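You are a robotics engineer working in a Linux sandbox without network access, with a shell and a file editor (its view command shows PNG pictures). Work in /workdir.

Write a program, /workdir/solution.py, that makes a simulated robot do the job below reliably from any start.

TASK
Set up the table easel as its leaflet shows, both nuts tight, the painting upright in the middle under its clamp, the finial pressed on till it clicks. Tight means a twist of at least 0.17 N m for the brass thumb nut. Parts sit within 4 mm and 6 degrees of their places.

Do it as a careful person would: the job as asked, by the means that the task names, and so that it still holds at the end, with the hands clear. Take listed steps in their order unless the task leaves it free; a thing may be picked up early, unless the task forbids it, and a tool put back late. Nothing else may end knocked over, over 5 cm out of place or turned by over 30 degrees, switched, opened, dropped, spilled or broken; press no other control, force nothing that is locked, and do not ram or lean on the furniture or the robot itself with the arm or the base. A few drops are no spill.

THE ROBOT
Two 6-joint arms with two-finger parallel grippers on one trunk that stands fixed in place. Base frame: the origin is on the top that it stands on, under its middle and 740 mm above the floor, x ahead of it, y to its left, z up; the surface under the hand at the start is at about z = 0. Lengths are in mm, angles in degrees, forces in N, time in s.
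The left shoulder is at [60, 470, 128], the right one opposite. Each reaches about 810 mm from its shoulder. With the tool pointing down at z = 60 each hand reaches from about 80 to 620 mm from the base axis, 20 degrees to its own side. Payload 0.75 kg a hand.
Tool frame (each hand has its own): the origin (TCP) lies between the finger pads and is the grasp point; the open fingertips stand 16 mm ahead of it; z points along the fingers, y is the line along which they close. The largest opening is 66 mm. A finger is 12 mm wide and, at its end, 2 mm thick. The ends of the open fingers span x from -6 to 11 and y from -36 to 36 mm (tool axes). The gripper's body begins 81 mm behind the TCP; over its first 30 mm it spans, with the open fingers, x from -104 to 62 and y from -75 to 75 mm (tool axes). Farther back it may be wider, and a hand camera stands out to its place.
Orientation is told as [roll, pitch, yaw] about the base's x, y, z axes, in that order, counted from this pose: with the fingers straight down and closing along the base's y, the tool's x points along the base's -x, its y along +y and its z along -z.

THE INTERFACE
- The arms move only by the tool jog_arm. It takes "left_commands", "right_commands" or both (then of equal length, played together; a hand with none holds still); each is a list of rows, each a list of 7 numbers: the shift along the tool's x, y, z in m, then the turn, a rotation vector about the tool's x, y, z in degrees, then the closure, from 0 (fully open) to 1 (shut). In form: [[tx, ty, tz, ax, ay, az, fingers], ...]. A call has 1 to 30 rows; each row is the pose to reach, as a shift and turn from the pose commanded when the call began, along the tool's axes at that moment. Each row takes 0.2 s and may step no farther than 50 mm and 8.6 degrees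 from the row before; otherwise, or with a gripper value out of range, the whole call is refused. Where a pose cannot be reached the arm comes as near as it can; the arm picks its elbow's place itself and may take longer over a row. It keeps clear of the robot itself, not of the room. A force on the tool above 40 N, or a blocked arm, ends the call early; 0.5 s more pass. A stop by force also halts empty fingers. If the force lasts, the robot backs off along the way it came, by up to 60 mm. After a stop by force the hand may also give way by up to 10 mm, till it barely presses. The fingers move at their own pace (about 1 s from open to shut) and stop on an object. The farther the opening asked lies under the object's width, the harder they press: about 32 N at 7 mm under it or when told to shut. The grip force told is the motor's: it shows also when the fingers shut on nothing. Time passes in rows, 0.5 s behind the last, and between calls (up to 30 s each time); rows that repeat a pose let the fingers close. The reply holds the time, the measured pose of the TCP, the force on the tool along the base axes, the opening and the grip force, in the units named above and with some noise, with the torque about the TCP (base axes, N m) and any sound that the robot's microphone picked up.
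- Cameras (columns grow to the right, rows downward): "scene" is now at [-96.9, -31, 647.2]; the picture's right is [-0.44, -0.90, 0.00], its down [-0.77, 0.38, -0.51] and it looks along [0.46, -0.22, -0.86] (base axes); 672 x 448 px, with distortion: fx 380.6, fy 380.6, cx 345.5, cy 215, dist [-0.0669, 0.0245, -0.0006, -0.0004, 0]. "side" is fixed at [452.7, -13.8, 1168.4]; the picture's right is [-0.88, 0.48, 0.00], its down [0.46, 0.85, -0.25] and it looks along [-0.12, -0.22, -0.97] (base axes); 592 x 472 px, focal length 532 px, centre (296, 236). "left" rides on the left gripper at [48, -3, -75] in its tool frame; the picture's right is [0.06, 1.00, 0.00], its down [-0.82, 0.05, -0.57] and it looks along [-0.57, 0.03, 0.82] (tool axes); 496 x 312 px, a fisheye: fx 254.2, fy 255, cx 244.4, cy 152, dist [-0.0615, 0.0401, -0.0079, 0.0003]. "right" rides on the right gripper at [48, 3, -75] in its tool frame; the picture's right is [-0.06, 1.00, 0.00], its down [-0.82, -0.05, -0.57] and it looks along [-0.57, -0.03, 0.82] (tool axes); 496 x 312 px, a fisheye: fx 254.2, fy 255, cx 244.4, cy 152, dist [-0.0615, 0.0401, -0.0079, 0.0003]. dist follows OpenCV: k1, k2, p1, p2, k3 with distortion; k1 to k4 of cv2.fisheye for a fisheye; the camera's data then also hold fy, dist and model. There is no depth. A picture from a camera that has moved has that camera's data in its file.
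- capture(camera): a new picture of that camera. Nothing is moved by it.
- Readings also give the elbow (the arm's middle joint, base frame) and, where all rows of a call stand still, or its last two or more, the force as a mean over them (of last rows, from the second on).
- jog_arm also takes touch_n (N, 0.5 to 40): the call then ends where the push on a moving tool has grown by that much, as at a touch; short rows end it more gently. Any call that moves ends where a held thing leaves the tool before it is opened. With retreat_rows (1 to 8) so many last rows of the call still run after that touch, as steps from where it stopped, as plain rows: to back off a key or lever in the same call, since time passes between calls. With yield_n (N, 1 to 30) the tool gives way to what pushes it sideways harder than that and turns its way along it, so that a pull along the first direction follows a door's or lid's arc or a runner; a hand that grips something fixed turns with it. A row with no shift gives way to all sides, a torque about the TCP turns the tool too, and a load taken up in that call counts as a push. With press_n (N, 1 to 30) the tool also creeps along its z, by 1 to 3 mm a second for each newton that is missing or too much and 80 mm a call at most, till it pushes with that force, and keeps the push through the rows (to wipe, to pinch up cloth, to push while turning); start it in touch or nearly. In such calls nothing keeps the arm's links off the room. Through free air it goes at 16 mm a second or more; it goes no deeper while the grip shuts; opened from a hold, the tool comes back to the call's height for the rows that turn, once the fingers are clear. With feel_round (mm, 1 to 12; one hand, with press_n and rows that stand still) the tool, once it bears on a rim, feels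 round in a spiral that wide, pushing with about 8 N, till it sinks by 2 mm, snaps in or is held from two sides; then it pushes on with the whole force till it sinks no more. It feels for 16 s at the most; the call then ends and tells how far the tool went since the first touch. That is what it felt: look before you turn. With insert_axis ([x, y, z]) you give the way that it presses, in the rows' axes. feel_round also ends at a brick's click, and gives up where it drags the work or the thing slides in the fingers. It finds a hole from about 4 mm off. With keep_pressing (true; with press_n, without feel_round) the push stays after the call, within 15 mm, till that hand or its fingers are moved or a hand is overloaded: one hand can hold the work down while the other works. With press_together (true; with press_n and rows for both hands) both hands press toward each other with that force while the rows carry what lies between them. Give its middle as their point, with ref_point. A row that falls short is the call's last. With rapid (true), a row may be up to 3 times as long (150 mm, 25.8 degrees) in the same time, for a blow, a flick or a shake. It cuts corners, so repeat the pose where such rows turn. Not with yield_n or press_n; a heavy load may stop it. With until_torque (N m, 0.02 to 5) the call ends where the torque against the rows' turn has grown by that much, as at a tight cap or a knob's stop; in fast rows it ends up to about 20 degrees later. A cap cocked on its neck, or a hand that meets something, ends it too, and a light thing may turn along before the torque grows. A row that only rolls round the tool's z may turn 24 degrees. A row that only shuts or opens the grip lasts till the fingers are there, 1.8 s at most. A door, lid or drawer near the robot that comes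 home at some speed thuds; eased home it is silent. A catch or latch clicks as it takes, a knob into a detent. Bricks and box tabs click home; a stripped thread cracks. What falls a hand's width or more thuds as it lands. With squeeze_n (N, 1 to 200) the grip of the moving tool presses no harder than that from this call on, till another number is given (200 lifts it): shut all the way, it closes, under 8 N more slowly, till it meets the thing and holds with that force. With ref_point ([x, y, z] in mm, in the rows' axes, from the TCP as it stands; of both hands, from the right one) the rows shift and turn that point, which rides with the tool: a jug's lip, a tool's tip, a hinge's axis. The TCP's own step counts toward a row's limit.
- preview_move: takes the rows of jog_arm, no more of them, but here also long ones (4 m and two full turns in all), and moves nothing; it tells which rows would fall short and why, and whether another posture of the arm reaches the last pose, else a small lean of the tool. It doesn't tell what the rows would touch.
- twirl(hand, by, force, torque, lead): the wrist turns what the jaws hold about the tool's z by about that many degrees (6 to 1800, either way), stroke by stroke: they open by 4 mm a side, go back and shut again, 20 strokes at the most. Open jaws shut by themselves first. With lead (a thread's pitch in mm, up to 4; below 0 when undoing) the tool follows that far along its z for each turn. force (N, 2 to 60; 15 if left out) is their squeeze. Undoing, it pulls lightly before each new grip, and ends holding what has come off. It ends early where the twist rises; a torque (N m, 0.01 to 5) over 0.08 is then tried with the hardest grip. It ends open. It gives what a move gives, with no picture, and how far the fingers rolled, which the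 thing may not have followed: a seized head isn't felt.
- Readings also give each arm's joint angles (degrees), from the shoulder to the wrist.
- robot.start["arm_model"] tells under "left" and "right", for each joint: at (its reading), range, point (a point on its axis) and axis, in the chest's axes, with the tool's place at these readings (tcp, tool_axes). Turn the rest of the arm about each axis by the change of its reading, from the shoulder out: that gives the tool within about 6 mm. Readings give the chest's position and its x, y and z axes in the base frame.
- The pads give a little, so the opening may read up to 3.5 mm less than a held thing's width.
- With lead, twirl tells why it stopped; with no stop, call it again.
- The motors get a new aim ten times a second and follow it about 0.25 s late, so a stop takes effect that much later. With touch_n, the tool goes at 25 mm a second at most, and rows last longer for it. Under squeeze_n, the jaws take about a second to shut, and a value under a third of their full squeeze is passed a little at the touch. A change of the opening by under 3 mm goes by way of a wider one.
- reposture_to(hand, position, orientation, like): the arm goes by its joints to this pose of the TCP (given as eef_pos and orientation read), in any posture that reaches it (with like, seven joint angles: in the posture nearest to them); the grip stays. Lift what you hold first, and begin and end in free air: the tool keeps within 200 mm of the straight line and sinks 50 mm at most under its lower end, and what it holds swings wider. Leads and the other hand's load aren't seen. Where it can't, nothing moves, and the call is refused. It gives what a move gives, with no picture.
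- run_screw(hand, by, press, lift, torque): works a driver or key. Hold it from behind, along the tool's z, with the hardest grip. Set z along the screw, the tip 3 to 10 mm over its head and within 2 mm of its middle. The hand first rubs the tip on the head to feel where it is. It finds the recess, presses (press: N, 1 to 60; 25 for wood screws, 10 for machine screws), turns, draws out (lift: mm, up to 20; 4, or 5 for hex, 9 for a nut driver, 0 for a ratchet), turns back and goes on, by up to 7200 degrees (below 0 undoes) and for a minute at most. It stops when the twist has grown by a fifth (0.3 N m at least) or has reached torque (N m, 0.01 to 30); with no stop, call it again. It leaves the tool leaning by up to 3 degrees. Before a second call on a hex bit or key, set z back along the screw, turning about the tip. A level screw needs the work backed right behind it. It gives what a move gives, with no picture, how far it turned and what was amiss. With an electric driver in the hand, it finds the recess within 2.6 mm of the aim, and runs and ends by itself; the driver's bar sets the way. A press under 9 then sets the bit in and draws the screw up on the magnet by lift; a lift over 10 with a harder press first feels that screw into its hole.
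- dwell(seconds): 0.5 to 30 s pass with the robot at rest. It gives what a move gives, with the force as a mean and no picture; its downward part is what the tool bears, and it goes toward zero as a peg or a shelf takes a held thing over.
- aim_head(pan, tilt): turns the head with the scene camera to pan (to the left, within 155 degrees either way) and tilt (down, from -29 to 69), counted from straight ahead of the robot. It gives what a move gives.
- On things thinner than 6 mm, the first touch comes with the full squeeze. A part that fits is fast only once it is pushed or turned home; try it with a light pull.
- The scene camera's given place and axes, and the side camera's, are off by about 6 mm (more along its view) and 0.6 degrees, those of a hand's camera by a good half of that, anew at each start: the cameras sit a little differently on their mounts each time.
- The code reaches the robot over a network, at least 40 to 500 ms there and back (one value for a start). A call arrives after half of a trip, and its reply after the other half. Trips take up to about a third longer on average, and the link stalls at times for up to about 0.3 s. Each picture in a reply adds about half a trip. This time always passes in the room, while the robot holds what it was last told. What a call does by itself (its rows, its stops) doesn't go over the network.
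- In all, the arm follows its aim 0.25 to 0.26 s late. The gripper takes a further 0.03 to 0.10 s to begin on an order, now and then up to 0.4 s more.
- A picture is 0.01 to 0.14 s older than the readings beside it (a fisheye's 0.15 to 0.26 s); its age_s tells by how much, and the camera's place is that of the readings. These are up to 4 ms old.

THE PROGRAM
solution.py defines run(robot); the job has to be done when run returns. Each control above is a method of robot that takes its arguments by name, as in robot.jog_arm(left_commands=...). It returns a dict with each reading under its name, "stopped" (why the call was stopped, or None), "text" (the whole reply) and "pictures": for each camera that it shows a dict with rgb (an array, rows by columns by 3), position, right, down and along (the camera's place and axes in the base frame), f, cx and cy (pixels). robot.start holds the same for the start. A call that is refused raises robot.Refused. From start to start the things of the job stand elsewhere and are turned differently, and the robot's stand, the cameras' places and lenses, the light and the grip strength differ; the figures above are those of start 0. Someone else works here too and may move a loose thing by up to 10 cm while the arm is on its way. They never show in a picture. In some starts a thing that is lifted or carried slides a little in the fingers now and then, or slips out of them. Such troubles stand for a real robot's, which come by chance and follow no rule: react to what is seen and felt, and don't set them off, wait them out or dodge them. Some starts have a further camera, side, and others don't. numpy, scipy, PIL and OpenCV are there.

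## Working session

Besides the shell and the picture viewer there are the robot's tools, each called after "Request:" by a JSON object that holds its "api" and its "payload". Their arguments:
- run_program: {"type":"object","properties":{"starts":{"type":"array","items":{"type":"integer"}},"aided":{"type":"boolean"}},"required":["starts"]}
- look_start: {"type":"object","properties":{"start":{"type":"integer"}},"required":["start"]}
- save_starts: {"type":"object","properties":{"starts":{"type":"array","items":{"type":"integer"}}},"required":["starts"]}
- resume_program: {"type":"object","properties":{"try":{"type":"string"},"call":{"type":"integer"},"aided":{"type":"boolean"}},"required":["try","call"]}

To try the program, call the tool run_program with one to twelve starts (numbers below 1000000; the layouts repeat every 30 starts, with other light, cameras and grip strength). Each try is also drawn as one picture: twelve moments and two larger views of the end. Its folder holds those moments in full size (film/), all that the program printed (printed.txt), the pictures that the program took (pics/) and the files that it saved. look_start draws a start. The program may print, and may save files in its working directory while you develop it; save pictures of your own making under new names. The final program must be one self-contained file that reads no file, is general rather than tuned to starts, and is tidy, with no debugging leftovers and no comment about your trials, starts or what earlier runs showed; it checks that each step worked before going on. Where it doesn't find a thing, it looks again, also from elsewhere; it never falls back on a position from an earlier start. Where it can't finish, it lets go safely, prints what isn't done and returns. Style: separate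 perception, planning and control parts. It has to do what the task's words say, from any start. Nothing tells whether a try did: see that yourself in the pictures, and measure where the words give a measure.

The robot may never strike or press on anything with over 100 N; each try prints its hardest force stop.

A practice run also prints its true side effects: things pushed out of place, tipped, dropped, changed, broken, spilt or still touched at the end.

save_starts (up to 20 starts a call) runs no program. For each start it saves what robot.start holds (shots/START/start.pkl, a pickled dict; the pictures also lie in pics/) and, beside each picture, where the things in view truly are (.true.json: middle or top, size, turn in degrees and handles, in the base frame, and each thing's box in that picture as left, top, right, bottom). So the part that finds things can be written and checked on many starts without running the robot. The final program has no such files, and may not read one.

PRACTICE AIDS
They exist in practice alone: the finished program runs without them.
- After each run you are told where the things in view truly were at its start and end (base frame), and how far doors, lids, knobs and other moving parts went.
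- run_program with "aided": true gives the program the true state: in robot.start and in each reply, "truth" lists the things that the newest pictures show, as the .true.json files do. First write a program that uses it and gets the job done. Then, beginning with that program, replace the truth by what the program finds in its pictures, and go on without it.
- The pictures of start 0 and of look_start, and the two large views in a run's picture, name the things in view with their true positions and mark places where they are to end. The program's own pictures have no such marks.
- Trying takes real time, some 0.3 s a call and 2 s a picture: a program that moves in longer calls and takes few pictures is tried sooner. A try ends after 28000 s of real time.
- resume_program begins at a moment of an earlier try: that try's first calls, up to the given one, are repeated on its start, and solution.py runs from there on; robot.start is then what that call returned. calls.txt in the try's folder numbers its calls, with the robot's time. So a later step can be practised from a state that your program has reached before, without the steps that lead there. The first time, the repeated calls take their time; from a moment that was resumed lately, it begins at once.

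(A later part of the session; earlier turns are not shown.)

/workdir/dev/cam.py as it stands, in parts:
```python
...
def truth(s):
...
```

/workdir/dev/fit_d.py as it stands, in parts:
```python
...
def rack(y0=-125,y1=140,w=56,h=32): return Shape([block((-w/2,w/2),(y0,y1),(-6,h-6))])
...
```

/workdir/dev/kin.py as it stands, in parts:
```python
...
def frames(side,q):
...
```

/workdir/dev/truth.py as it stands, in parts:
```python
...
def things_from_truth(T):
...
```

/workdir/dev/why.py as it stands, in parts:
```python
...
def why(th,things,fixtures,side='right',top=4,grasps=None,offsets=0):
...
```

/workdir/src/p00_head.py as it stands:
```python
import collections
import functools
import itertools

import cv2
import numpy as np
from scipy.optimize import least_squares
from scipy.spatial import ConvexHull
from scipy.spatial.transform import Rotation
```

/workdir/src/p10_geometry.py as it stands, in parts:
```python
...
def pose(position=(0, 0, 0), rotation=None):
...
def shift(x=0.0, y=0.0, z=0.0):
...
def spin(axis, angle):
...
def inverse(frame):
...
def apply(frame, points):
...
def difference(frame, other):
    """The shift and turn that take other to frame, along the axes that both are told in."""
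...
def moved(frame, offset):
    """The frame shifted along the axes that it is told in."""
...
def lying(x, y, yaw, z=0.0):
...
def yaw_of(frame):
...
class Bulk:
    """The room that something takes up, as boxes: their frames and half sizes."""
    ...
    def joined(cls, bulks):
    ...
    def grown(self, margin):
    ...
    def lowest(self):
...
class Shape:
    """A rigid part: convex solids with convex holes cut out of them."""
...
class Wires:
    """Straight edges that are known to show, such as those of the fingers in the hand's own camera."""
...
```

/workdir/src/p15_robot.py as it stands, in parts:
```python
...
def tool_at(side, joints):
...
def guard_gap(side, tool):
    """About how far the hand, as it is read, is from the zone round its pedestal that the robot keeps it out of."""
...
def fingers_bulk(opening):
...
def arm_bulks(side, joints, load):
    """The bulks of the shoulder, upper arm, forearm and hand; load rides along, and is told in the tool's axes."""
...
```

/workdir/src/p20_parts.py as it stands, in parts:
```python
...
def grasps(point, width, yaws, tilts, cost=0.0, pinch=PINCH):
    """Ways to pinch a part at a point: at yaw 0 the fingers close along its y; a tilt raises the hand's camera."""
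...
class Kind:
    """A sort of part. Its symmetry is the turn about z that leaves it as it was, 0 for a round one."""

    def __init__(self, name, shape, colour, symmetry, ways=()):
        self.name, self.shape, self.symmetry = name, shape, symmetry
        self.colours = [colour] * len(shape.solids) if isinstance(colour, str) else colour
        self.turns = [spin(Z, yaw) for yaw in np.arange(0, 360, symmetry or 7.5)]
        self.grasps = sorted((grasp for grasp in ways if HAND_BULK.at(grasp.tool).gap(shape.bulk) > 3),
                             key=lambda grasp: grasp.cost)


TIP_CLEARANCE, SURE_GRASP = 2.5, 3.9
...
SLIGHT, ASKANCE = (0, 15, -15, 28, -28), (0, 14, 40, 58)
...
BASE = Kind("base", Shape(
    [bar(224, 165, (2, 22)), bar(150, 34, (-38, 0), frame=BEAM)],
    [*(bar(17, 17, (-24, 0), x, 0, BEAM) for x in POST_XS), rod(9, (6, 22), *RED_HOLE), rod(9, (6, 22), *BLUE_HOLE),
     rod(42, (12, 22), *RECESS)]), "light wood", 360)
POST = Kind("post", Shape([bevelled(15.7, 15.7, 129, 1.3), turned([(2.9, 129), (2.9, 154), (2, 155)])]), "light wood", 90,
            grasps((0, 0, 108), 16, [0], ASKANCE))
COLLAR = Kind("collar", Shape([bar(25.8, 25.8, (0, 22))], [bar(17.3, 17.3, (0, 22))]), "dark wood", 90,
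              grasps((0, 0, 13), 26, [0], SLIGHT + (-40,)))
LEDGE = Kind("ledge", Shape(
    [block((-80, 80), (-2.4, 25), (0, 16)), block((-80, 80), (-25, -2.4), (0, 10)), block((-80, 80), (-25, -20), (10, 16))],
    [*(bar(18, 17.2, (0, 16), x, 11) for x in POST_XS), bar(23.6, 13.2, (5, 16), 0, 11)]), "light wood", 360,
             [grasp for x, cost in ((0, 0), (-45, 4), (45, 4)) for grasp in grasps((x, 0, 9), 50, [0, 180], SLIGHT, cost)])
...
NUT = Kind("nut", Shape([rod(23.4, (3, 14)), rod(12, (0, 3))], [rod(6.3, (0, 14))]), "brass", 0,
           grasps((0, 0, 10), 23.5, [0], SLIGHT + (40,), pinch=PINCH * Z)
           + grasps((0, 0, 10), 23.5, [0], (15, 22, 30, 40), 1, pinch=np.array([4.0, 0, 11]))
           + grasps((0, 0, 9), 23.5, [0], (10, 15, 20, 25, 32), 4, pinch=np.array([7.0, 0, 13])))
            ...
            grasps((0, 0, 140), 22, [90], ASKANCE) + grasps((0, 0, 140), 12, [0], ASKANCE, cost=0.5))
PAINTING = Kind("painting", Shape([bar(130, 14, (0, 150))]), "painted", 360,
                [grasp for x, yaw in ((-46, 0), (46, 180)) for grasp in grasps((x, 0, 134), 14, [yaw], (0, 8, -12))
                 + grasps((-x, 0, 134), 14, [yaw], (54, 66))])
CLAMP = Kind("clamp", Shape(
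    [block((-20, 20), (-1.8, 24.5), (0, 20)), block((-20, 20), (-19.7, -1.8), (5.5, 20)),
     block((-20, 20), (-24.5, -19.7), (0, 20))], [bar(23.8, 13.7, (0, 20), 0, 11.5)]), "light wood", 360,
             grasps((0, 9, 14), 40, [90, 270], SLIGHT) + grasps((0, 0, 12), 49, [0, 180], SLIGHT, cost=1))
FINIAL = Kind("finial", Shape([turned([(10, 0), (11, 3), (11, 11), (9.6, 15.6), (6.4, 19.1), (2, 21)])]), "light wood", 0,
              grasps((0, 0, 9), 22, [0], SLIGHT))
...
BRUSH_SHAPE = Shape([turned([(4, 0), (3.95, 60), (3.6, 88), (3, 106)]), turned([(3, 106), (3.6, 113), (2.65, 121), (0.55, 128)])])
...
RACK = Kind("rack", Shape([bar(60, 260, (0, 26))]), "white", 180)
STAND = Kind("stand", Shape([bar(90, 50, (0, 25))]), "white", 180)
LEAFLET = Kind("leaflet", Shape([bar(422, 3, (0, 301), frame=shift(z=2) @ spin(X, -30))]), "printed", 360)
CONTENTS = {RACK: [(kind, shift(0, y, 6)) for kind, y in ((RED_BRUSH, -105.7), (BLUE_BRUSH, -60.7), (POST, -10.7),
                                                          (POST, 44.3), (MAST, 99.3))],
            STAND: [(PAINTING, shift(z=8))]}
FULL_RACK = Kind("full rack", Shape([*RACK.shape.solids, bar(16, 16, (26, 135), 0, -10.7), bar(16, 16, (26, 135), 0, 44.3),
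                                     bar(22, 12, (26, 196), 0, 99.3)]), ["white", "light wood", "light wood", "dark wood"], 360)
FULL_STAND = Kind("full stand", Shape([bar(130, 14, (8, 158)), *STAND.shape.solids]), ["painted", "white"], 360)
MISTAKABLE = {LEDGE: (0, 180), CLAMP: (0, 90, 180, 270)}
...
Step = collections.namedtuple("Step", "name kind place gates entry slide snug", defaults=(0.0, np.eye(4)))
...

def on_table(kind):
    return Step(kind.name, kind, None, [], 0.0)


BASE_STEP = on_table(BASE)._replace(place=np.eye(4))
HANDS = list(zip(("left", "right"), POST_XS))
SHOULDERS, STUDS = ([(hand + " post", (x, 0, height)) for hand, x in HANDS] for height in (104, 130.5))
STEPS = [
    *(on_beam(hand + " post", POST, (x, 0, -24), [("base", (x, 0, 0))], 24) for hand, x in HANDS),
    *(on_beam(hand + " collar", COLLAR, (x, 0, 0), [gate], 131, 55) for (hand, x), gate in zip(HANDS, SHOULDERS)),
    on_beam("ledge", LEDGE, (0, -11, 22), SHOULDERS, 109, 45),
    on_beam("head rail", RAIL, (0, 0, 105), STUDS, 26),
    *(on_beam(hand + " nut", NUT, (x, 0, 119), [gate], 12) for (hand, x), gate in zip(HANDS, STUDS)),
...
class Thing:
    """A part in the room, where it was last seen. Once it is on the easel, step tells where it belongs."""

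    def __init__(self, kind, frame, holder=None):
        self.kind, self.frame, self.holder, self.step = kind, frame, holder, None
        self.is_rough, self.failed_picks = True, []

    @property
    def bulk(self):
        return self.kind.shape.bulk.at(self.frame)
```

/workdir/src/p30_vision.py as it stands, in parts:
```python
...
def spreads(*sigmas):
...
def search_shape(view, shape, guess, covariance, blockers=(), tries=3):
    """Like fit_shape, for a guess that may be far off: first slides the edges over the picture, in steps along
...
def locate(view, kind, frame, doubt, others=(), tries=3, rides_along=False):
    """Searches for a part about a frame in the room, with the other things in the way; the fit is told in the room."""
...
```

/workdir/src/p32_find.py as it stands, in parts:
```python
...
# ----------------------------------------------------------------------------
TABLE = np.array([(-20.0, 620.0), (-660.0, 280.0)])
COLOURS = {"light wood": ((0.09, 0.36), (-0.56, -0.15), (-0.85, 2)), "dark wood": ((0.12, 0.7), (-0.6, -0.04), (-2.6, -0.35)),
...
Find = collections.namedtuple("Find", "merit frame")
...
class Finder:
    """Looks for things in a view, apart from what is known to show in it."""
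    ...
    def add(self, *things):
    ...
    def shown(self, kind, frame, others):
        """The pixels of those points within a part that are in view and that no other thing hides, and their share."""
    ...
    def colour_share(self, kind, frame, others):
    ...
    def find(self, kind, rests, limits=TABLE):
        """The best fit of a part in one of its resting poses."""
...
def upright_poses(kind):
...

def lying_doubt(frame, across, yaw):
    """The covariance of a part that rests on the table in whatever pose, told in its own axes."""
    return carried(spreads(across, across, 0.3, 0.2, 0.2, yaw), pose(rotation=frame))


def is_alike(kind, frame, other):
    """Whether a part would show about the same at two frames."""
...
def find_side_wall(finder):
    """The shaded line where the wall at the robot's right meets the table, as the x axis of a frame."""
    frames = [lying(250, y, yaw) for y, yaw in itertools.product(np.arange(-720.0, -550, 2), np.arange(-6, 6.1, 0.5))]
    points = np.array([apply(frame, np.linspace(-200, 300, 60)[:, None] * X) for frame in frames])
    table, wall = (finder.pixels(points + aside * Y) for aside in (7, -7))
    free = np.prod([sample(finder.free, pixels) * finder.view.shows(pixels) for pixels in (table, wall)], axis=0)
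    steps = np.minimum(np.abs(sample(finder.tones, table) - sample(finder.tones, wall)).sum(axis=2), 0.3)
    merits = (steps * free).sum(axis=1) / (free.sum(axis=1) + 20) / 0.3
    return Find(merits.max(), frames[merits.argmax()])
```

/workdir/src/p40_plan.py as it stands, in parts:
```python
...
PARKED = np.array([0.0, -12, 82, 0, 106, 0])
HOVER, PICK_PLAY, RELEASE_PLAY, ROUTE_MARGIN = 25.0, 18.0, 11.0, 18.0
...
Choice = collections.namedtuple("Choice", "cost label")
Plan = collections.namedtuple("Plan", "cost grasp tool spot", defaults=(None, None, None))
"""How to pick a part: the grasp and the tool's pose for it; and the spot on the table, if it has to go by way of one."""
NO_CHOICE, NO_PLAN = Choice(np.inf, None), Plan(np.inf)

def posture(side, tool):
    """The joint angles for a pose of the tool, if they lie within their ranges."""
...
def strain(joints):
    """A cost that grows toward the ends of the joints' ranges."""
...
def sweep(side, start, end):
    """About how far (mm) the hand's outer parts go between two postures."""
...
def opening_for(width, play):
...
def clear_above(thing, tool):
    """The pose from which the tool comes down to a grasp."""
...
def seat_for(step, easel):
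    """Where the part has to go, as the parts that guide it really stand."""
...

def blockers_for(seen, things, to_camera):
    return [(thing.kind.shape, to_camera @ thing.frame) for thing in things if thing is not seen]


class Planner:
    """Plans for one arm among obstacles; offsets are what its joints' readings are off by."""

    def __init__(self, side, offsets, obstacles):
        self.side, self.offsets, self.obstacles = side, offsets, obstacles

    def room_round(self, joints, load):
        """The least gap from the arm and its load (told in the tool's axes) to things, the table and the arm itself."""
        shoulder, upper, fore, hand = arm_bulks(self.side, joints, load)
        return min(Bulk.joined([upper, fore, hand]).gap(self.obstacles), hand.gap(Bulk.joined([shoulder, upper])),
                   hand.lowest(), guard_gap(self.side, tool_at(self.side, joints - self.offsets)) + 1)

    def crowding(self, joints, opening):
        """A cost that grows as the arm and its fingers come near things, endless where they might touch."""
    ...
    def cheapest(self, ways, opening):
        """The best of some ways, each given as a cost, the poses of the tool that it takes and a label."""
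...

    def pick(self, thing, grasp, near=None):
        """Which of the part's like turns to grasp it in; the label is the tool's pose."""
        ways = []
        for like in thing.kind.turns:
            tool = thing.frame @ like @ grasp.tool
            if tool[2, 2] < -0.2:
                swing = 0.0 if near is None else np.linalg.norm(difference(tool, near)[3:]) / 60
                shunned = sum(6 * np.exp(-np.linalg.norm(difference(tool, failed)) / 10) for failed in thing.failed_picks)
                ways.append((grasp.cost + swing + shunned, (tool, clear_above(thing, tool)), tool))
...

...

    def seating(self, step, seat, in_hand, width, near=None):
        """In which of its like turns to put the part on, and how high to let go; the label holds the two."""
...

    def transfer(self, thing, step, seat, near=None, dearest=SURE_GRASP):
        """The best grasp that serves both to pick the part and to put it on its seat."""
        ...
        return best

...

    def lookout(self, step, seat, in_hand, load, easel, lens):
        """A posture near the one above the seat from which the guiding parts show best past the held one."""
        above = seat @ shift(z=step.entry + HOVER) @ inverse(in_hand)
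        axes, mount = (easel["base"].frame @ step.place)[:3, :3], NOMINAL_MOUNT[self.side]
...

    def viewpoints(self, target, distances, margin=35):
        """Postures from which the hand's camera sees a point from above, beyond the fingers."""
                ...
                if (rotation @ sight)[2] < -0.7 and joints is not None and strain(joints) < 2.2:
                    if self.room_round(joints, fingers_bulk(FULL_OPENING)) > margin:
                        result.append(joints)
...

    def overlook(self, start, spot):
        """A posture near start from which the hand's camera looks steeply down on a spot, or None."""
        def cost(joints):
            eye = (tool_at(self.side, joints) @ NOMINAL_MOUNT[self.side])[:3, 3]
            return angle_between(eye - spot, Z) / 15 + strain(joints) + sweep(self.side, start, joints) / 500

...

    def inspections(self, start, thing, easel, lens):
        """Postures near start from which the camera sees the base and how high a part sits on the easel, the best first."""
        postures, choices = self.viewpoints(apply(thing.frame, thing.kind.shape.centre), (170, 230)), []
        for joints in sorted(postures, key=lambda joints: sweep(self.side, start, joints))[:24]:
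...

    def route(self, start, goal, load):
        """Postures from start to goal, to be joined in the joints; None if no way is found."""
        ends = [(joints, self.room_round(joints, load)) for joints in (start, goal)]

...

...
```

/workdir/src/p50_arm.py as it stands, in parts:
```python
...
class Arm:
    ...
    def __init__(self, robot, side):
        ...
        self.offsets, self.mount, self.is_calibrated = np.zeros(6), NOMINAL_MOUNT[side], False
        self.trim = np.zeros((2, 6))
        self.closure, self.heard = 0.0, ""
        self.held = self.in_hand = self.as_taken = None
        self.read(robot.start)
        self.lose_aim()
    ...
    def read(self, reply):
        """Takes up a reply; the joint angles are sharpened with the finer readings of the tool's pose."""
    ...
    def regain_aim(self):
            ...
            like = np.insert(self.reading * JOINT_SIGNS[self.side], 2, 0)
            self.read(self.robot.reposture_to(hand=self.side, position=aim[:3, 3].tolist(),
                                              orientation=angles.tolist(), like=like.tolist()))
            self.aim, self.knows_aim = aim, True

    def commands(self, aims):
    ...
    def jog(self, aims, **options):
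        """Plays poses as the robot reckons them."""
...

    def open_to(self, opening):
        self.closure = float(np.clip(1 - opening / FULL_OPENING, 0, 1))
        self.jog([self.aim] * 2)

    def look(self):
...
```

```bash
cd /workdir && python3 - <<'EOF'
p='/workdir/src/p40_plan.py'; s=open(p).read()
s=s.replace('''Plan = collections.namedtuple("Plan", "cost grasp tool spot", defaults=(None, None, None))
"""How to pick a part: the grasp and the tool's pose for it; and the spot on the table, if it has to go by way of one."""
''','''Plan = collections.namedtuple("Plan", "cost side thing grasp opening tool spot", defaults=(None,) * 6)
"""How to pick a part: the grasp, with the opening and the tool's pose for it; and a spot, if it is only to be put aside."""
''')
s=s.replace('''    """Plans for one arm among obstacles; offsets are what its joints' readings are off by."""

    def __init__(self, side, offsets, obstacles):
        self.side, self.offsets, self.obstacles = side, offsets, obstacles
''','''    """Plans for one arm in the room, as if the ignored things weren't there and the other arm were parked.

    The fingers open wider than a part by play, and all obstacles count as larger by slack.
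    """

    def __init__(self, arm, room, *ignored, play=PICK_PLAY, slack=0.0):
        self.arm, self.side, self.play = arm, arm.side, play
        other = next(side for side in SIDES if side != arm.side)
        self.obstacles = Bulk.joined([room.fixtures, *arm_bulks(other, PARKED, fingers_bulk(FULL_OPENING)),
                                      *(thing.bulk for thing in room.others(arm.held, *ignored))]).grown(slack)
''')
s=s.replace('''hand.lowest(), guard_gap(self.side, tool_at(self.side, joints - self.offsets)) + 1)''',
'''hand.lowest(), guard_gap(self.side, tool_at(self.side, joints - self.arm.offsets)) - self.arm.guard_error)''')
a=s.index("    def pick(self"); b=s.index("    def seating(self")
s=s[:a]+'''    def pick(self, thing, grasp):
        """The plan to pick a part with a grasp, in the best of the part's like turns."""
        ways, opening = [], opening_for(grasp.width, self.play)
        for like in thing.kind.turns:
            tool = thing.frame @ like @ grasp.tool
            rise = max(1.0 - fingers_bulk(opening).at(tool).lowest(), 0)
            if tool[2, 2] < -0.2 and rise < 6:
                tool = moved(tool, rise * Z)
                swing = np.linalg.norm(difference(tool, self.arm.tool)[3:]) / 90
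                shunned = sum(6 * np.exp(-np.linalg.norm(difference(tool, failed)) / 10) for failed in thing.failed_picks)
                ways.append((grasp.cost + rise / 3 + swing + shunned, (tool, clear_above(thing, tool)), tool))
        choice = self.cheapest(ways, opening)
        return Plan(choice.cost, self.side, thing, grasp, opening, choice.label)

    def first_look(self, plan):
        """A posture for a look at a part, drawn back from the pose above it as there is room."""
        above = clear_above(plan.thing, plan.tool)
        looks = [(0.0, above @ shift(z=-45)), (1.0, moved(above, 45 * Z)), (2.0, above @ shift(z=-22))]
        choice = self.cheapest([(cost, [tool], tool) for cost, tool in looks], plan.opening)
        return posture(self.side, above if choice.label is None else choice.label)

'''+s[b:]
a=s.index("    def transfer(self"); b=s.index("    def lookout(self")
s=s[:a]+'''    def transfer(self, thing, step, seat, dearest=SURE_GRASP):
        """The best plan whose grasp serves both to pick the part and to put it on its seat."""
        best = NO_PLAN
        for grasp in thing.kind.grasps:
            if grasp.cost < best.cost and grasp.cost <= dearest:
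                plan = self.pick(thing, grasp)
                if plan.cost < best.cost:
                    best = cheaper(best, plan, self.seating(step, seat, inverse(grasp.tool), grasp.width).cost)
        return best

    def free_spots(self, kind):
        """Frames for a part on the open table within this arm's reach, the handiest for the right arm first."""
        spots = []
        for x, y in itertools.product(range(150, 421, 30), range(-510, 151, 30)):
            frame = lying(x, y, -90)
            gap = kind.shape.bulk.at(frame).gap(self.obstacles)
            away = {side: np.hypot(*(frame[:2, 3] - SHOULDER[side][:2])) for side in SIDES}
            if gap > 35 and away[self.side] < 640:
                spots.append((abs(away["right"] - 400) / 4 - gap, frame))
        spots = [frame for _, frame in sorted(spots, key=lambda spot: spot[0])[:30:3]]
        return [spot @ spin(Z, yaw) for spot in spots for yaw in ((0, 30, -30) if kind.symmetry > 90 else (0,))]

    def relay(self, thing, spots, cost_from):
        """The best plan to put a part down on one of some spots; cost_from tells what it costs to go on from there."""
        plans = (self.pick(thing, grasp) for grasp in thing.kind.grasps)
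        plans = sorted((plan for plan in plans if plan.cost < np.inf), key=lambda plan: plan.cost)[:4]
        best = NO_PLAN
        for spot in spots if plans else ():
            for plan in plans:
                cost = self.seating(on_table(thing.kind, spot), spot, inverse(plan.grasp.tool), plan.grasp.width).cost
                if plan.cost + cost < best.cost - 0.5:
                    best = cheaper(best, plan._replace(spot=spot), cost + cost_from(spot))
                    break
        return best

'''+s[b:]
s=s.replace('''def blockers_for(''','''def cheaper(best, plan, extra):
    """The plan with an extra cost, if it beats the best one so far."""
    return plan._replace(cost=plan.cost + extra) if plan.cost + extra < best.cost else best


def blockers_for(''')
s=s.replace('''    def viewpoints(self, target, distances, margin=35):''','''    def viewpoints(self, target, distances, margin=35):''')
s=s.replace('''if self.room_round(joints, fingers_bulk(FULL_OPENING)) > margin:''','''if self.room_round(joints, self.arm.load if self.arm.held else fingers_bulk(FULL_OPENING)) > margin:''')
s=s.replace('''    def overlook(self, start, spot):
        """A posture near start from''','''    def overlook(self, spot):
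        """A posture nearby from''').replace('''strain(joints) + sweep(self.side, start, joints) / 500''','''strain(joints) + sweep(self.side, self.arm.joints, joints) / 500''')
s=s.replace('''    def inspections(self, start, thing, easel, lens):
        """Postures near start from which the camera sees the base and how high a part sits on the easel, the best first."""
''','''    def inspections(self, thing, easel):
        """Postures nearby from which the camera sees the base and how high a part sits on the easel, the best first."""
        start, lens = self.arm.joints, self.arm.last_view
''')
s=s.replace('''    def lookout(self, step, seat, in_hand, load, easel, lens):
        """A posture near the one above the seat from which the guiding parts show best past the held one."""
''','''    def lookout(self, step, seat, easel):
        """A posture near the one above the seat from which the guiding parts show best past the held one."""
        in_hand, load, lens = self.arm.in_hand, self.arm.load, self.arm.last_view
''')
s=s.replace('''    def route(self, start, goal, load):
        """Postures from start to goal, to be joined in the joints; None if no way is found."""
''','''    def route(self, goal):
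        """Postures from where the arm is to the goal, to be joined in the joints; None if no way is found."""
        start, load = self.arm.joints, self.arm.load
''')
s+='''

def plan_work(arms, room, step, things, ignored=(), **leeway):
    """The best plan for one of some parts: to bring it to the step's seat, or else to where the right arm can do that."""
    seat, best = seat_for(step, room.easel), NO_PLAN
    for is_relay, side, thing in itertools.product((False, True), SIDES, things):
        planner = Planner(arms[side], room, thing, *ignored, **leeway)
        extra = 3.5 * is_relay + 1.5 * (side == "left")
        if best.cost > extra + 2.5 + step.slide / 10:
            finisher = Planner(arms["right"], room, thing)
            plan = planner.relay(thing, spots_for(planner, room, thing),
                                 lambda spot: finisher.transfer(Thing(thing.kind, spot), step, seat).cost
                                 ) if is_relay else planner.transfer(thing, step, seat)
            best = cheaper(best, plan, extra)
    return best


def spots_for(planner, room, thing):
    """Where a part may be put aside: a brush in an empty hole of the rack, else on the open table."""
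    holes = room.empty_holes() if thing.kind.shape is BRUSH_SHAPE else []
    return holes or planner.free_spots(thing.kind)


def plan_clearing(arms, room, step, things):
    """A plan to put aside a loose part that keeps the hand from one of some parts."""
    for count, thing in itertools.product((1, 2, 3), things):
        loose = [other for other in room.others(thing) if other.kind.grasps and other.step is None]
        nearest = sorted(loose, key=lambda other: np.linalg.norm(other.frame[:2, 3] - thing.frame[:2, 3]))
        for group in itertools.combinations(nearest[:3], count):
            if plan_work(arms, room, step, [thing], group).cost < np.inf:
                for side, other in itertools.product(SIDES, group):
                    planner = Planner(arms[side], room, other)
                    plan = planner.relay(other, spots_for(planner, room, other),
                                         lambda spot: 2000 / np.linalg.norm(spot[:2, 3] - thing.frame[:2, 3]))
                    if plan.cost < np.inf:
                        return plan
    return NO_PLAN


def choose_work(arms, room, step):
    """What to pick next for a step: with room to spare if that can be, else with less, or after clearing the way."""
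    things = [thing for thing in room.of_kind(step.kind) if thing.step is None]
    for make_plan, leeway in ((plan_work, {}), (plan_work, {"play": 9}), (plan_clearing, {}),
                              (plan_work, {"play": 9, "slack": -4})):
        plan = make_plan(arms, room, step, things, **leeway)
        if plan.cost < np.inf:
            return plan
    return NO_PLAN
'''
open(p,'w').write(s)

p='/workdir/src/p20_parts.py'; s=open(p).read()
s=s.replace('''def on_table(kind):
    return Step(kind.name, kind, None, [], 0.0)


BASE_STEP = on_table(BASE)._replace(place=np.eye(4))
''','''def on_table(kind, spot):
    """Putting a part down; a spot over the table's level is a hole in the rack."""
    return Step(kind.name, kind, spot, [], 20.0 if spot[2, 3] > 3 else 0.0)


BASE_STEP = on_table(BASE, np.eye(4))
''')
s=s.replace('''grasps((x, 0, 134), 14, [yaw], (0, 8, -12))
''','''grasps((x, 0, 134), 14, [yaw], (0, 8, -12, -24, -36))
''')
s=s.replace('''        self.is_rough, self.failed_picks = True, []
''','''        self.is_rough, self.is_fast, self.failed_picks = True, kind not in (NUT, FINIAL), []
''')
s=s.replace('''    """A part in the room, where it was last seen. Once it is on the easel, step tells where it belongs."""
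''','''    """A part in the room, where it was last seen. Once it is on the easel, step tells where it belongs.

    It is rough while its place is in doubt, and fast unless it has still to be screwed or pressed on.
    """
''')
open(p,'w').write(s)
EOF
cat > src/p37_room.py <<'EOF'
# ----------------------------------------------------------------------------
# Perception: what stands where
# ----------------------------------------------------------------------------
OTHER_KIT = Bulk.of([(150, 700), (290, 700), (0, 85)], [(350, 700), (245, 290), (0, 85)])
FIXTURES = Bulk.joined([Bulk.of([(720, 900), (-900, 900), (0, 1200)], [(-50, 50), (-50, 50), (0, 35)],
                                [(-150, 26), (-40, 40), (0, 900)], [(-200, 20), (-130, 110), (560, 900)]),
                        OTHER_KIT, *(PEDESTAL_BULK.at(pose(shoulder)) for shoulder in SHOULDER.values())])
"""The back wall, the head with its pole and foot, the other kit's end of the table, and the arms' pedestals."""
WALL_FOOT = Wires([[(x, 0, 0), (x + 100, 0, 0)] for x in range(-200, 300, 100)])


class Room:
    """The fixtures, the things on the table, and by their names the parts of the easel as far as it is built."""

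    FOUND = 1.25

    def __init__(self):
        self.things, self.easel, self.mistakes = [], {}, []
        self.wall, self.wall_margin = lying(250, -680, 0), 25.0

    @property
    def fixtures(self):
        return Bulk.joined([FIXTURES, Bulk.of([(-900, 700), (-300, self.wall_margin), (0, 1200)]).at(self.wall)])

    def others(self, *but):
        return [thing for thing in self.things if thing not in but]

    def of_kind(self, kind):
        return [thing for thing in self.things if thing.kind is kind]

    def missing(self):
        """The kinds of the kit's parts whose place isn't known, large ones first."""
        wanted = collections.Counter(step.kind for step in STEPS) - collections.Counter(thing.kind for thing in self.things)
        return sorted(wanted.elements(), key=lambda kind: -np.prod(kind.shape.high - kind.shape.low))

    def empty_holes(self):
        """The frames of the rack's wide holes that nothing stands in."""
        holes = [rack.frame @ place for rack in self.of_kind(RACK) for kind, place in CONTENTS[RACK] if kind is POST]
        return [hole for hole in holes if all(np.linalg.norm(thing.frame[:3, 3] - hole[:3, 3]) > 20 for thing in self.things
                                              if thing.kind.grasps)]

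    def move(self, thing, frame):
        """Notes a thing's new frame; what stands in or on it goes along."""
        for rider in self.things:
            if rider.holder is thing:
                rider.frame = frame @ inverse(thing.frame) @ rider.frame
        thing.frame = frame

    def note(self, finder, kind, frame, holder=None):
        thing = Thing(kind, frame, holder)
        self.things.append(thing)
        finder.add(thing)
        return thing

    def attach(self, thing, step):
        """Notes that a part is on the easel."""
        thing.step, thing.holder = step, self.easel["base"]
        self.easel[step.name] = thing

    def forget(self, thing):
        """Notes that a part isn't where it was thought to be."""
        self.things.remove(thing)
        self.mistakes.append(thing)
        if thing.step:
            del self.easel[thing.step.name]

    def doubt(self, place, radius):
        """Notes that what stands on the table round a place has to be looked at anew."""
        for thing in self.things:
            if thing.holder is None and np.linalg.norm(thing.frame[:2, 3] - place[:2]) < radius + thing.kind.shape.radius:
                thing.is_rough = thing.kind is not LEAFLET

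    def furnish(self, finder):
        """Finds the base, the rack, the painting on its stand and the leaflet; tells whether all are known now."""
        facing = [spin(Z, yaw) for yaw in range(-130, -49, 5)]
        for kind, looks, poses in ((BASE, BASE, upright_poses(BASE)), (RACK, FULL_RACK, upright_poses(FULL_RACK)),
                                   (STAND, FULL_STAND, facing), (LEAFLET, LEAFLET, facing)):
            found = Find(0.0, None) if self.of_kind(kind) else finder.find(looks, poses)
            if found.merit > self.FOUND - 0.15:
                thing = self.note(finder, kind, found.frame)
                for part, place in CONTENTS.get(kind, ()):
                    self.note(finder, part, found.frame @ place, thing)
                if kind is BASE:
                    self.easel["base"], thing.step = thing, BASE_STEP
        return all(self.of_kind(kind) for kind in (BASE, RACK, STAND, LEAFLET))

    def search(self, finder, may_lie=False):
        """Notes the missing parts that show, upright or maybe tumbled. A find counts less where one was mistaken before."""
        for kind in self.missing():
            found = finder.find(kind, upright_poses(kind))
            if may_lie:
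                tumbled = finder.find(kind, tumbled_poses(kind))
                found = tumbled if tumbled.merit > found.merit + 0.05 else found
            if found.merit > self.FOUND:
                mistakes = sum(thing.kind is kind and is_alike(kind, thing.frame, found.frame) for thing in self.mistakes)
                if found.merit - 0.15 * mistakes > self.FOUND:
                    self.note(finder, kind, found.frame)

    def confirm(self, finder, thing, is_near=False):
        """Measures a thing anew in a hand's view; tells whether it showed about where it was thought to be."""
        doubt = lying_doubt(thing.frame, *((2, 2) if is_near else (10, 7) if thing.is_rough else (5, 4)))
        yaws = MISTAKABLE.get(thing.kind, (0,)) if thing.is_rough and thing.frame[2, 2] > 0.9 else (0,)
        fit = max((locate(finder.view, thing.kind, thing.frame @ spin(Z, yaw), doubt, self.others(thing), 6) for yaw in yaws),
                  key=lambda fit: fit.evidence)
        colour = finder.colour_share(thing.kind, fit.frame, self.others(thing))
        if fit.count < 12 or fit.share < 0.66 - 0.36 * colour or colour < 0.2 and fit.count < 35:
            return False
        self.move(thing, fit.frame)
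        thing.is_rough = False
        return True

    def follow(self, finder, thing):
        """Finds the base, the rack or the stand anew, as it may have been pushed aside with what it holds."""
        finder = Finder(finder.view, OTHER_KIT)
        finder.add(*(other for other in self.others(thing) if other.holder is not thing))
        looks = FULL_STAND if any(other.holder is thing for other in self.of_kind(PAINTING)) and thing.kind is STAND else thing.kind
        found = finder.find(looks, [spin(Z, yaw_of(thing.frame) + yaw) for yaw in range(-40, 41, 5)],
                            thing.frame[:2, 3:] + (-140, 140))
        if found.merit > self.FOUND:
            self.move(thing, found.frame)
            self.confirm(finder, thing)

    def refresh(self, finder):
        """Measures the things in doubt that a hand's view shows well; forgets loose parts that are gone."""
        for thing in [thing for thing in self.things if thing.is_rough]:
            is_shown = finder.shown(thing.kind, thing.frame, self.others(thing))[1] > (0.8 if thing.kind.grasps else 0.25)
            if is_shown and not self.confirm(finder, thing):
                if thing.kind in (BASE, RACK, STAND):
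                    self.follow(finder, thing)
                elif thing.kind.grasps and thing.holder is None:
                    self.forget(thing)

    def measure_wall(self, view):
        to_camera = inverse(view.pose)
        blockers = view.blockers + [(thing.kind.shape, to_camera @ thing.frame) for thing in self.things]
        fit = search_shape(view, WALL_FOOT, to_camera @ self.wall, spreads(0.1, 15, 0.1, 0.1, 0.1, 1), blockers)
        if fit.share > 0.8 and fit.count > 50:
            self.wall, self.wall_margin = view.pose @ fit.frame, 8.0

    def measure_base(self, view, doubt):
        """Finds the base anew in a picture, and with it all that stands on it; tells whether it showed.
        If much of it should have shown and didn't, it is in doubt."""
        base = self.easel["base"]
        fit = locate(view, BASE, lying(*base.frame[:2, 3], yaw_of(base.frame)), doubt, self.others(base))
        if fit.share < 0.55 or fit.count < 60:
            base.is_rough |= 0 < fit.share < 0.4 and fit.count / fit.share > 200
            return False
        self.move(base, fit.frame)
        base.is_rough = False
        return True
EOF
python3 - <<'EOF'
p='/workdir/src/p32_find.py'; s=open(p).read()
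s=s.replace("TABLE = np.array([(-20.0, 620.0), (-660.0, 280.0)])","TABLE = np.array([(-20.0, 700.0), (-660.0, 280.0)])")
s=s.replace('''def lying_doubt(''','''def tumbled_poses(kind):
    """The poses of a part that rests on the table on a side or on its top, with its middle over the origin."""
    poses = []
    for rest in kind.rests:
        rest = moved(rest, -apply(rest, kind.shape.centre) * (1, 1, 0) - kind.shape.bulk.at(rest).lowest() * Z)
        is_round = abs(rest[2, 2]) > 0.9 and not kind.symmetry
        poses += [spin(Z, yaw) @ rest for yaw in np.arange(0, 1 if is_round else 360, 15 if kind.shape.radius < 40 else 7.5)]
    return poses


def lying_doubt(''')
s=s.replace('''    return Find(merits.max(), frames[merits.argmax()])''','''    return frames[merits.argmax()]''')
open(p,'w').write(s)
p='/workdir/src/p20_parts.py'; s=open(p).read()
s=s.replace('''    """A sort of part. Its symmetry is the turn about z that leaves it as it was, 0 for a round one."""

    def __init__(self, name, shape, colour, symmetry, ways=()):
        self.name, self.shape, self.symmetry = name, shape, symmetry
''','''    """A sort of part. Its symmetry is the turn about z that leaves it as it was, 0 for a round one;
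    its rests are the turns, besides upright, in which it may come to lie."""

    def __init__(self, name, shape, colour, symmetry, ways=(), rests=(spin(X, 90),)):
        self.name, self.shape, self.symmetry, self.rests = name, shape, symmetry, rests
''')
open(p,'w').write(s)
p='/workdir/src/p50_arm.py'; s=open(p).read()
s=s.replace('''        self.trim = np.zeros((2, 6))
        self.closure, self.heard = 0.0, ""
        self.held = self.in_hand = self.as_taken = None
''','''        self.trim, self.guard_error = np.zeros((2, 6)), -1.0
        self.closure, self.heard = 0.0, ""
        self.held = self.in_hand = self.as_taken = self.width = self.last_view = None
''')
s=s.replace('''            self.read(self.robot.reposture_to(hand=self.side, position=aim[:3, 3].tolist(),
                                              orientation=angles.tolist(), like=like.tolist()))
            self.aim, self.knows_aim = aim, True
''','''            with contextlib.suppress(self.robot.Refused):
                self.read(self.robot.reposture_to(hand=self.side, position=aim[:3, 3].tolist(),
                                                  orientation=angles.tolist(), like=like.tolist()))
                self.aim, self.knows_aim = aim, True
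''')
s=s.replace('''    def open_to(self, opening):
        self.closure = float(np.clip(1 - opening / FULL_OPENING, 0, 1))
        self.jog([self.aim] * 2)
''','''    def set_opening(self, opening):
        """The fingers go there during the next move."""
        self.closure = float(np.clip(1 - opening / FULL_OPENING, 0, 1))

    def open_to(self, opening):
        self.set_opening(opening)
        self.jog([self.aim] * 2)
''')
s=s.replace('''    @property
    def has_clicked(self):''','''    @property
    def has_hold(self):
        """Whether the shut fingers stand as far apart as the part that they are to hold is wide."""
        return -4.5 < self.opening - self.width < 2

    @property
    def has_clicked(self):''')
open(p,'w').write(s)
p='/workdir/src/p00_head.py'; s=open(p).read()
s=s.replace("import collections\n","import collections\nimport contextlib\n"); open(p,'w').write(s)
EOF
cat > dev/t_plan.py <<'EOF'
import sys,time; sys.path.insert(0,'/workdir/dev')
from lib import *
from truth import things_from_truth
class FA:
    def __init__(s,side,off): s.side,s.offsets,s.guard_error,s.held,s.joints=side,off,-1,None,PARKED; s.tool=tool_at(side,PARKED)
rng=np.random.default_rng(int(os.environ.get('SEED',0))); N=float(os.environ.get('NOISE',0))
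for s in map(int,sys.argv[1:]) if len(sys.argv)>1 else range(30):
    room=Room(); room.things=things_from_truth(C.truth(s)); base=room.of_kind(BASE)[0]; base.step=BASE_STEP; room.easel['base']=base; out=[]; t0=time.time()
    room.wall,room.wall_margin=lying(250,-598 if s%30 in (10,13,14,16,17,23,24,28) else -645,0),8
    arms={k:FA(k,N*rng.normal(size=6)*[.5,.5,.5,2.5,2.5,2.5]) for k in SIDES}
    for st in STEPS:
        seat=seat_for(st,room.easel); th=None
        for _ in range(5):
            if not [t for t in room.of_kind(st.kind) if t.step is None]: out.append('?'); break
            p=choose_work(arms,room,st)
            if p.cost==np.inf: out.append('%s:NONE'%st.kind.name[:3]); th=[t for t in room.of_kind(st.kind) if t.step is None][0]; break
            g=p.grasp.tool; tilt=np.degrees(np.arctan2(g[2,0],-g[2,2])); th=p.thing; narrow=p.opening<min(p.grasp.width+10,66)
            if p.cost>7 and (st.kind not in (COLLAR,LEDGE) or p.cost>10) or p.side=='left' or narrow or p.spot is not None or st.kind in (PAINTING,NUT) and tilt<-14:
                if not(st.kind is CLAMP and p.cost<11): out.append('%s%s%s%s:%.1f/%d'%(th.kind.name[:3],'(L)'*(p.side=='left'),'(R)'*(p.spot is not None),'(narrow)'*narrow,p.cost,round(tilt)))
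            if p.spot is None: break
            th.frame=p.spot
        if th is None: th=Thing(st.kind,seat); room.things.append(th)
        th.frame=seat; room.attach(th,st)
    print(s,' '.join(out),'%.0fs'%(time.time()-t0),flush=True)
EOF
export OMP_NUM_THREADS=1; (python3 dev/t_plan.py $(seq 0 14) > /tmp/a.txt 2>&1 &  python3 dev/t_plan.py $(seq 15 29) > /tmp/b.txt 2>&1; wait); cat /tmp/a.txt /tmp/b.txt
```

```text
0  9s
1 red(R):11.9/14 27s
2 pai:3.5/-24 11s
3 pai:3.4/-24 7s
4 pai:3.9/-24 11s
5 nut(R):13.6/25 17s
6 pai:4.2/-24 9s
7 pai:3.4/-24 8s
8  7s
9 pai:NONE 6s
10 pai(L):6.4/54 9s
11 pai:4.2/-36 9s
12 pai:4.1/-36 11s
13 hea(R):13.3/-15 hea(R):13.1/-15 hea(R):13.1/-15 hea(R):13.1/-15 hea(R):13.1/-15 ? 18s
14 pai(L):6.3/54 7s
15  10s
16 pai:4.5/-36 10s
17 pai:4.8/-36 8s
18 pai(L):8.0/66 11s
19 red(R):11.6/14 pai(L)(R):9.0/-12 25s
20 pai:3.8/-24 6s
21 pai:4.0/-24 8s
22  7s
23  7s
24  8s
25 pai:3.7/-24 6s
26 red(R):11.2/14 pai:4.0/-24 15s
27 pai:7.1/66 9s
28  9s
29 pai(L):6.8/54 9s
```

```bash
cd /workdir && python3 - <<'EOF'
p='/workdir/src/p20_parts.py'; s=open(p).read()
s=s.replace('''grasps((x, 0, 134), 14, [yaw], (0, 8, -12, -24, -36))
''','''grasps((x, 0, 134), 14, [yaw], (0, 8, -12))
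                 + grasps((x, 0, 134), 14, [yaw], (-24, -36), 1)
''')
open(p,'w').write(s)
EOF
python3 dev/why.py 9 9; cat > /tmp/t.py <<'EOF'
import sys; sys.path.insert(0,'/workdir/dev'); sys.argv=['x','999'][:1]+[]
from lib import *
from truth import things_from_truth
class FA:
    def __init__(s,side,off): s.side,s.offsets,s.guard_error,s.held,s.joints=side,off,-1,None,PARKED; s.tool=tool_at(side,PARKED)
room=Room(); room.things=things_from_truth(C.truth(13)); base=room.of_kind(BASE)[0]; base.step=BASE_STEP; room.easel['base']=base
arms={k:FA(k,np.zeros(6)) for k in SIDES}
for st in STEPS[:3]:
    p=choose_work(arms,room,st); print(st.name,p.cost,p.thing.frame[:3,3]); p.thing.frame=seat_for(st,room.easel); room.attach(p.thing,st)
st=STEPS[3]; th=[t for t in room.of_kind(COLLAR) if t.step is None][0]; seat=seat_for(st,room.easel)
for play in (18,9):
    pl=Planner(arms['right'],room,th,play=play)
    print(play,[round(pl.pick(th,g).cost,1) for g in th.kind.grasps],[round(pl.seating(st,seat,inverse(g.tool),g.width).cost,1) for g in th.kind.grasps])
print([(s[:2,3].round(),round(Planner(arms['right'],room,th).transfer(Thing(COLLAR,s),st,seat).cost,1)) for s in pl.free_spots(COLLAR)])
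for t in room.things: print(t.kind.name,t.frame[:3,3].round(),round(yaw_of(t.frame)),end='; ')
EOF
python3 /tmp/t.py
```

```text
[519.  30.   8.] -112
   right tilt -36 yaw -112 w 14 c 3.0: -4.1 fore-mast@0 then 50.8 hand-mast@0
   right tilt 53 yaw 68 w 14 c 1.5: -37.1 fore-mast@0 then -5.0 hand-mast@0
   right tilt 65 yaw 68 w 14 c 1.9: -50.5 fore-mast@0 then -9.6 hand-mast@0
   right tilt 7 yaw 68 w 14 c 0.2: -99.0 reach0 None
   left tilt 7 yaw 68 w 14 c 0.2: -99.0 reach0 None
   left tilt 7 yaw -112 w 14 c 0.2: -99.0 reach0 None
   left tilt 65 yaw 68 w 14 c 1.9: -99.0 reach0 None
   left tilt 65 yaw -112 w 14 c 1.9: -99.0 reach1 [-22.  63.  17. -66.  94. -99.]
left post 2.742355502531838 [ 311. -350.    6.]
right post 2.113524804791082 [ 256. -345.    6.]
left collar 6.908379999645141 [380. -16.   0.]
18 [inf, inf, inf, inf, inf, inf] [np.float64(4.3), np.float64(5.2), np.float64(4.9), np.float64(4.1), np.float64(3.6), np.float64(2.4)]
9 [inf, inf, inf, inf, inf, inf] [np.float64(4.3), np.float64(5.2), np.float64(4.9), np.float64(4.1), np.float64(3.6), np.float64(2.4)]
[(array([ 420., -210.]), np.float64(4.7)), (array([ 330., -510.]), np.float64(4.6)), (array([360.,  30.]), np.float64(5.9))]
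base [ 260. -155.    0.] -88; post [ 280. -204.   28.] -88; collar [ 378. -108.    0.] -88; post [ 277. -104.   28.] -88; collar [ 281. -104.   52.] -88; ledge [200.  92.   0.] -59; head rail [301.  78.   0.] -96; mast [ 366. -355.    6.] -96; painting [456. -42.   8.] -109; clamp [434. 115.   0.] -122; dipper [ 399. -453.    0.] -105; red brush [ 162. -335.    6.] -96; blue brush [ 207. -340.    6.] -96; nut [ 176. -465.    0.] -30; nut [ 248. -461.    0.] -17; finial [ 440. -319.    0.] -16; rack [ 267. -345.    0.] -96; stand [456. -42.   0.] -109; 
```

```bash
cd /workdir && python3 -c "
import cv2,glob
a=[cv2.imread(glob.glob('shots/%d/pics/*scene.png'%s)[0]) for s in (13,9)]
cv2.imwrite('v/a.png',cv2.hconcat(a))"
```

```text
(no output)
```

View /workdir/v/a.png

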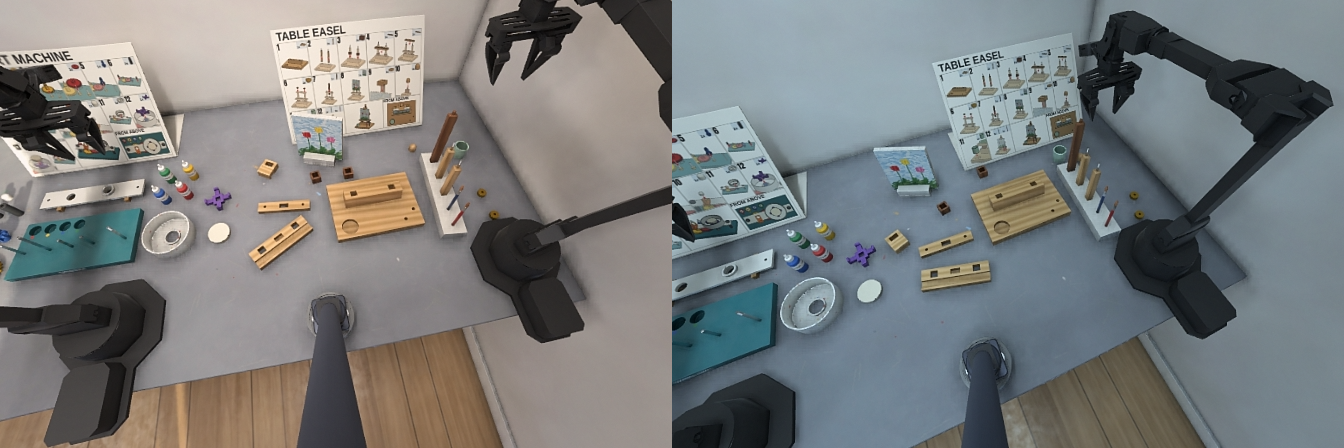

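```bash
cd /workdir && cat >> /tmp/t.py <<'EOF'
print()
import why as W
W.PICK_PLAY=9
for side in SIDES: W.why(th,room.things,room.fixtures,side,grasps=grasps((0,0,13),26,[0],(0,8,15,21,28,34,40,45,-8,-15,-21,-28,-34,-40,-48,-54)))
room=Room(); room.things=things_from_truth(C.truth(9)); base=room.of_kind(BASE)[0]
for s in STEPS[:9]:
    t=next(t for t in room.things if t.kind is s.kind and t.step is None); t.step,t.frame=s,base.frame@s.place
W.PICK_PLAY=18
for x0 in (46,55):
  for side in SIDES: W.why(room.of_kind(PAINTING)[0],room.things,room.fixtures,side,top=3,grasps=[g for x,yaw in ((-x0,0),(x0,180)) for g in grasps((x,0,134),14,[yaw],(-18,-24,-28,-32,-36,-45,-60))+grasps((-x,0,134),14,[yaw],(20,25,30,35,45))])
EOF
python3 /tmp/t.py | tail -20
```

```text
   right tilt 27 yaw 92 w 26 c 0.8: 2.2 fingers-painting@0 then 6.1 fingers-base@0
   right tilt -34 yaw -88 w 26 c 1.9: 1.2 hand-post@1 then 3.8 fingers-painting@1
   right tilt -40 yaw -88 w 26 c 2.2: 0.5 hand-post@1 then 8.8 fingers-painting@1
   right tilt 34 yaw 92 w 26 c 1.0: 0.3 hand-post@1 then 6.9 fingers-painting@1
   left tilt -54 yaw 92 w 26 c 3.0: -4.6 fingers-stand@0 then -4.4 hand-painting@0
   left tilt -48 yaw 92 w 26 c 2.7: -7.2 hand-painting@0 then -3.4 fingers-painting@0
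   left tilt 44 yaw -88 w 26 c 1.3: -7.4 hand-painting@1 then -3.4 fingers-painting@1
   left tilt 39 yaw -88 w 26 c 1.1: -9.8 hand-painting@1 then -4.8 fingers-painting@1
   right tilt 29 yaw 68 w 14 c 0.9: 3.1 fore-mast@0 then 27.8 hand-nut@0
   right tilt -32 yaw -112 w 14 c 1.8: 2.5 fore-mast@0 then 60.0 fore-base@0
   right tilt -28 yaw -112 w 14 c 1.6: 1.6 fore-mast@0 then 60.0 fore-base@0
   left tilt 44 yaw 68 w 14 c 1.3: -99.0 reach0 None
   left tilt 44 yaw -112 w 14 c 1.3: -99.0 reach0 None
   left tilt 34 yaw 68 w 14 c 1.0: -99.0 reach0 None
   right tilt -28 yaw -112 w 14 c 1.6: 6.6 fore-mast@0 then 60.0 fore-base@0
   right tilt 24 yaw 68 w 14 c 0.7: 6.2 fore-mast@0 then 28.4 hand-nut@0
   right tilt 29 yaw 68 w 14 c 0.9: 4.5 fore-mast@0 then 24.3 hand-nut@0
   left tilt 44 yaw 68 w 14 c 1.3: -99.0 reach0 None
   left tilt 44 yaw -112 w 14 c 1.3: -99.0 reach0 None
   left tilt 34 yaw 68 w 14 c 1.0: -99.0 reach0 None
```

```bash
cd /workdir && python3 - <<'EOF'
p='/workdir/src/p20_parts.py'; s=open(p).read()
a=s.index('PAINTING = Kind('); b=s.index('CLAMP = Kind(')
s=s[:a]+'''PAINTING = Kind("painting", Shape([bar(130, 14, (0, 150))]), "painted", 360,
                [grasp for x, tilts, cost in ((-46, (0, 8, -12), 0), (46, (54, 66), 0), (-54, (-20, -28, -36), 1))
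                 for sign, yaw in ((1, 0), (-1, 180)) for grasp in grasps((sign * x, 0, 134), 14, [yaw], tilts, cost)])
'''+s[b:]
s=s.replace("grasps((0, 0, 13), 26, [0], SLIGHT + (-40,))","grasps((0, 0, 13), 26, [0], SLIGHT + (40, -40))")
open(p,'w').write(s)
p='/workdir/src/p40_plan.py'; s=open(p).read()
a=s.index("def plan_clearing(")
s=s[:a]+'''def plan_clearing(arms, room, step, things):
    """A plan to put aside one of the fewest loose parts that keep the hand from one of some parts."""
    for count, thing in itertools.product((1, 2), things):
        loose = [other for other in room.others(thing) if other.kind.grasps and other.step is None]
        nearest = sorted(loose, key=lambda other: np.linalg.norm(other.frame[:2, 3] - thing.frame[:2, 3]))
        for group in itertools.combinations(nearest[:4], count):
            if plan_work(arms, room, step, [thing], group).cost < np.inf:
                planners = ((Planner(arms[side], room, other), other) for side, other in itertools.product(SIDES, group))
                plans = (planner.relay(other, spots_for(planner, room, other),
                                       lambda spot: 2000 / np.linalg.norm(spot[:2, 3] - thing.frame[:2, 3]))
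                         for planner, other in planners)
                return next((plan for plan in plans if plan.cost < np.inf), NO_PLAN)
    return NO_PLAN


def choose_work(arms, room, step):
    """What to pick next for a step: with room to spare if that can be, else with less, or after clearing the way."""
    things = [thing for thing in room.of_kind(step.kind) if thing.step is None]
    for make_plan, leeway in ((plan_work, {}), (plan_work, {"play": 9, "slack": -2}), (plan_clearing, {}),
                              (plan_work, {"play": 9, "slack": -6})):
        plan = make_plan(arms, room, step, things, **leeway)
        if plan.cost < np.inf:
            return plan
    return NO_PLAN
'''
open(p,'w').write(s)
EOF
export OMP_NUM_THREADS=1; (NOISE=1 SEED=1 python3 dev/t_plan.py $(seq 0 29) > /tmp/a.txt 2>&1 &  NOISE=1 SEED=2 python3 dev/t_plan.py $(seq 0 29) > /tmp/b.txt 2>&1; wait); paste -d'|' /tmp/a.txt /tmp/b.txt
```

```text
0  9s|0  9s
1 red(R):11.9/14 26s|1 nut(R):13.2/10 14s
2  11s|2  10s
3 pai:4.1/-20 6s|3 pai:4.1/-20 6s
4 pai:4.5/-28 10s|4 pai:4.5/-28 11s
5 nut(narrow):6.7/30 17s|5 nut:7.1/30 15s
6  8s|6 nut:7.2/30 14s
7 pai:4.0/-20 8s|7 pai:4.0/-20 8s
8  7s|8  6s
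9 pai:6.7/-28 6s|9 pai:6.7/-28 6s
10 pai(L):6.4/54 9s|10 pai(L):6.4/54 9s
11 pai:4.8/-28 8s|11 pai:4.8/-28 9s
12  10s|12  10s
13 col(narrow):10.0/28 7s|13 col(narrow):10.0/28 12s
14 pai(L):6.3/54 8s|14 pai(L):6.3/54 7s
15  8s|15  8s
16  8s|16  7s
17 nut:7.2/22 pai:5.5/-28 16s|17 pai:5.5/-28 14s
18 pai(L):8.0/66 9s|18 pai(L):8.0/66 9s
19 red(R):11.6/14 nut(R):13.0/25 pai(L)(R):9.0/-12 22s|19 nut(R):13.7/10 pai(L)(R):9.0/-12 12s
20  6s|20  5s
21 pai:4.6/-28 6s|21 pai:4.6/-28 6s
22  6s|22  5s
23  7s|23  7s
24  8s|24  8s
25  5s|25  5s
26 red(R):11.2/14 blu(R):11.4/0 pai:4.5/-20 44s|26 red(R):11.2/14 nut:7.1/30 pai:4.5/-20 24s
27 pai:7.1/66 9s|27 pai:7.1/66 8s
28  9s|28  9s
29 pai(L):6.8/54 8s|29 pai(L):6.8/54 8s
```

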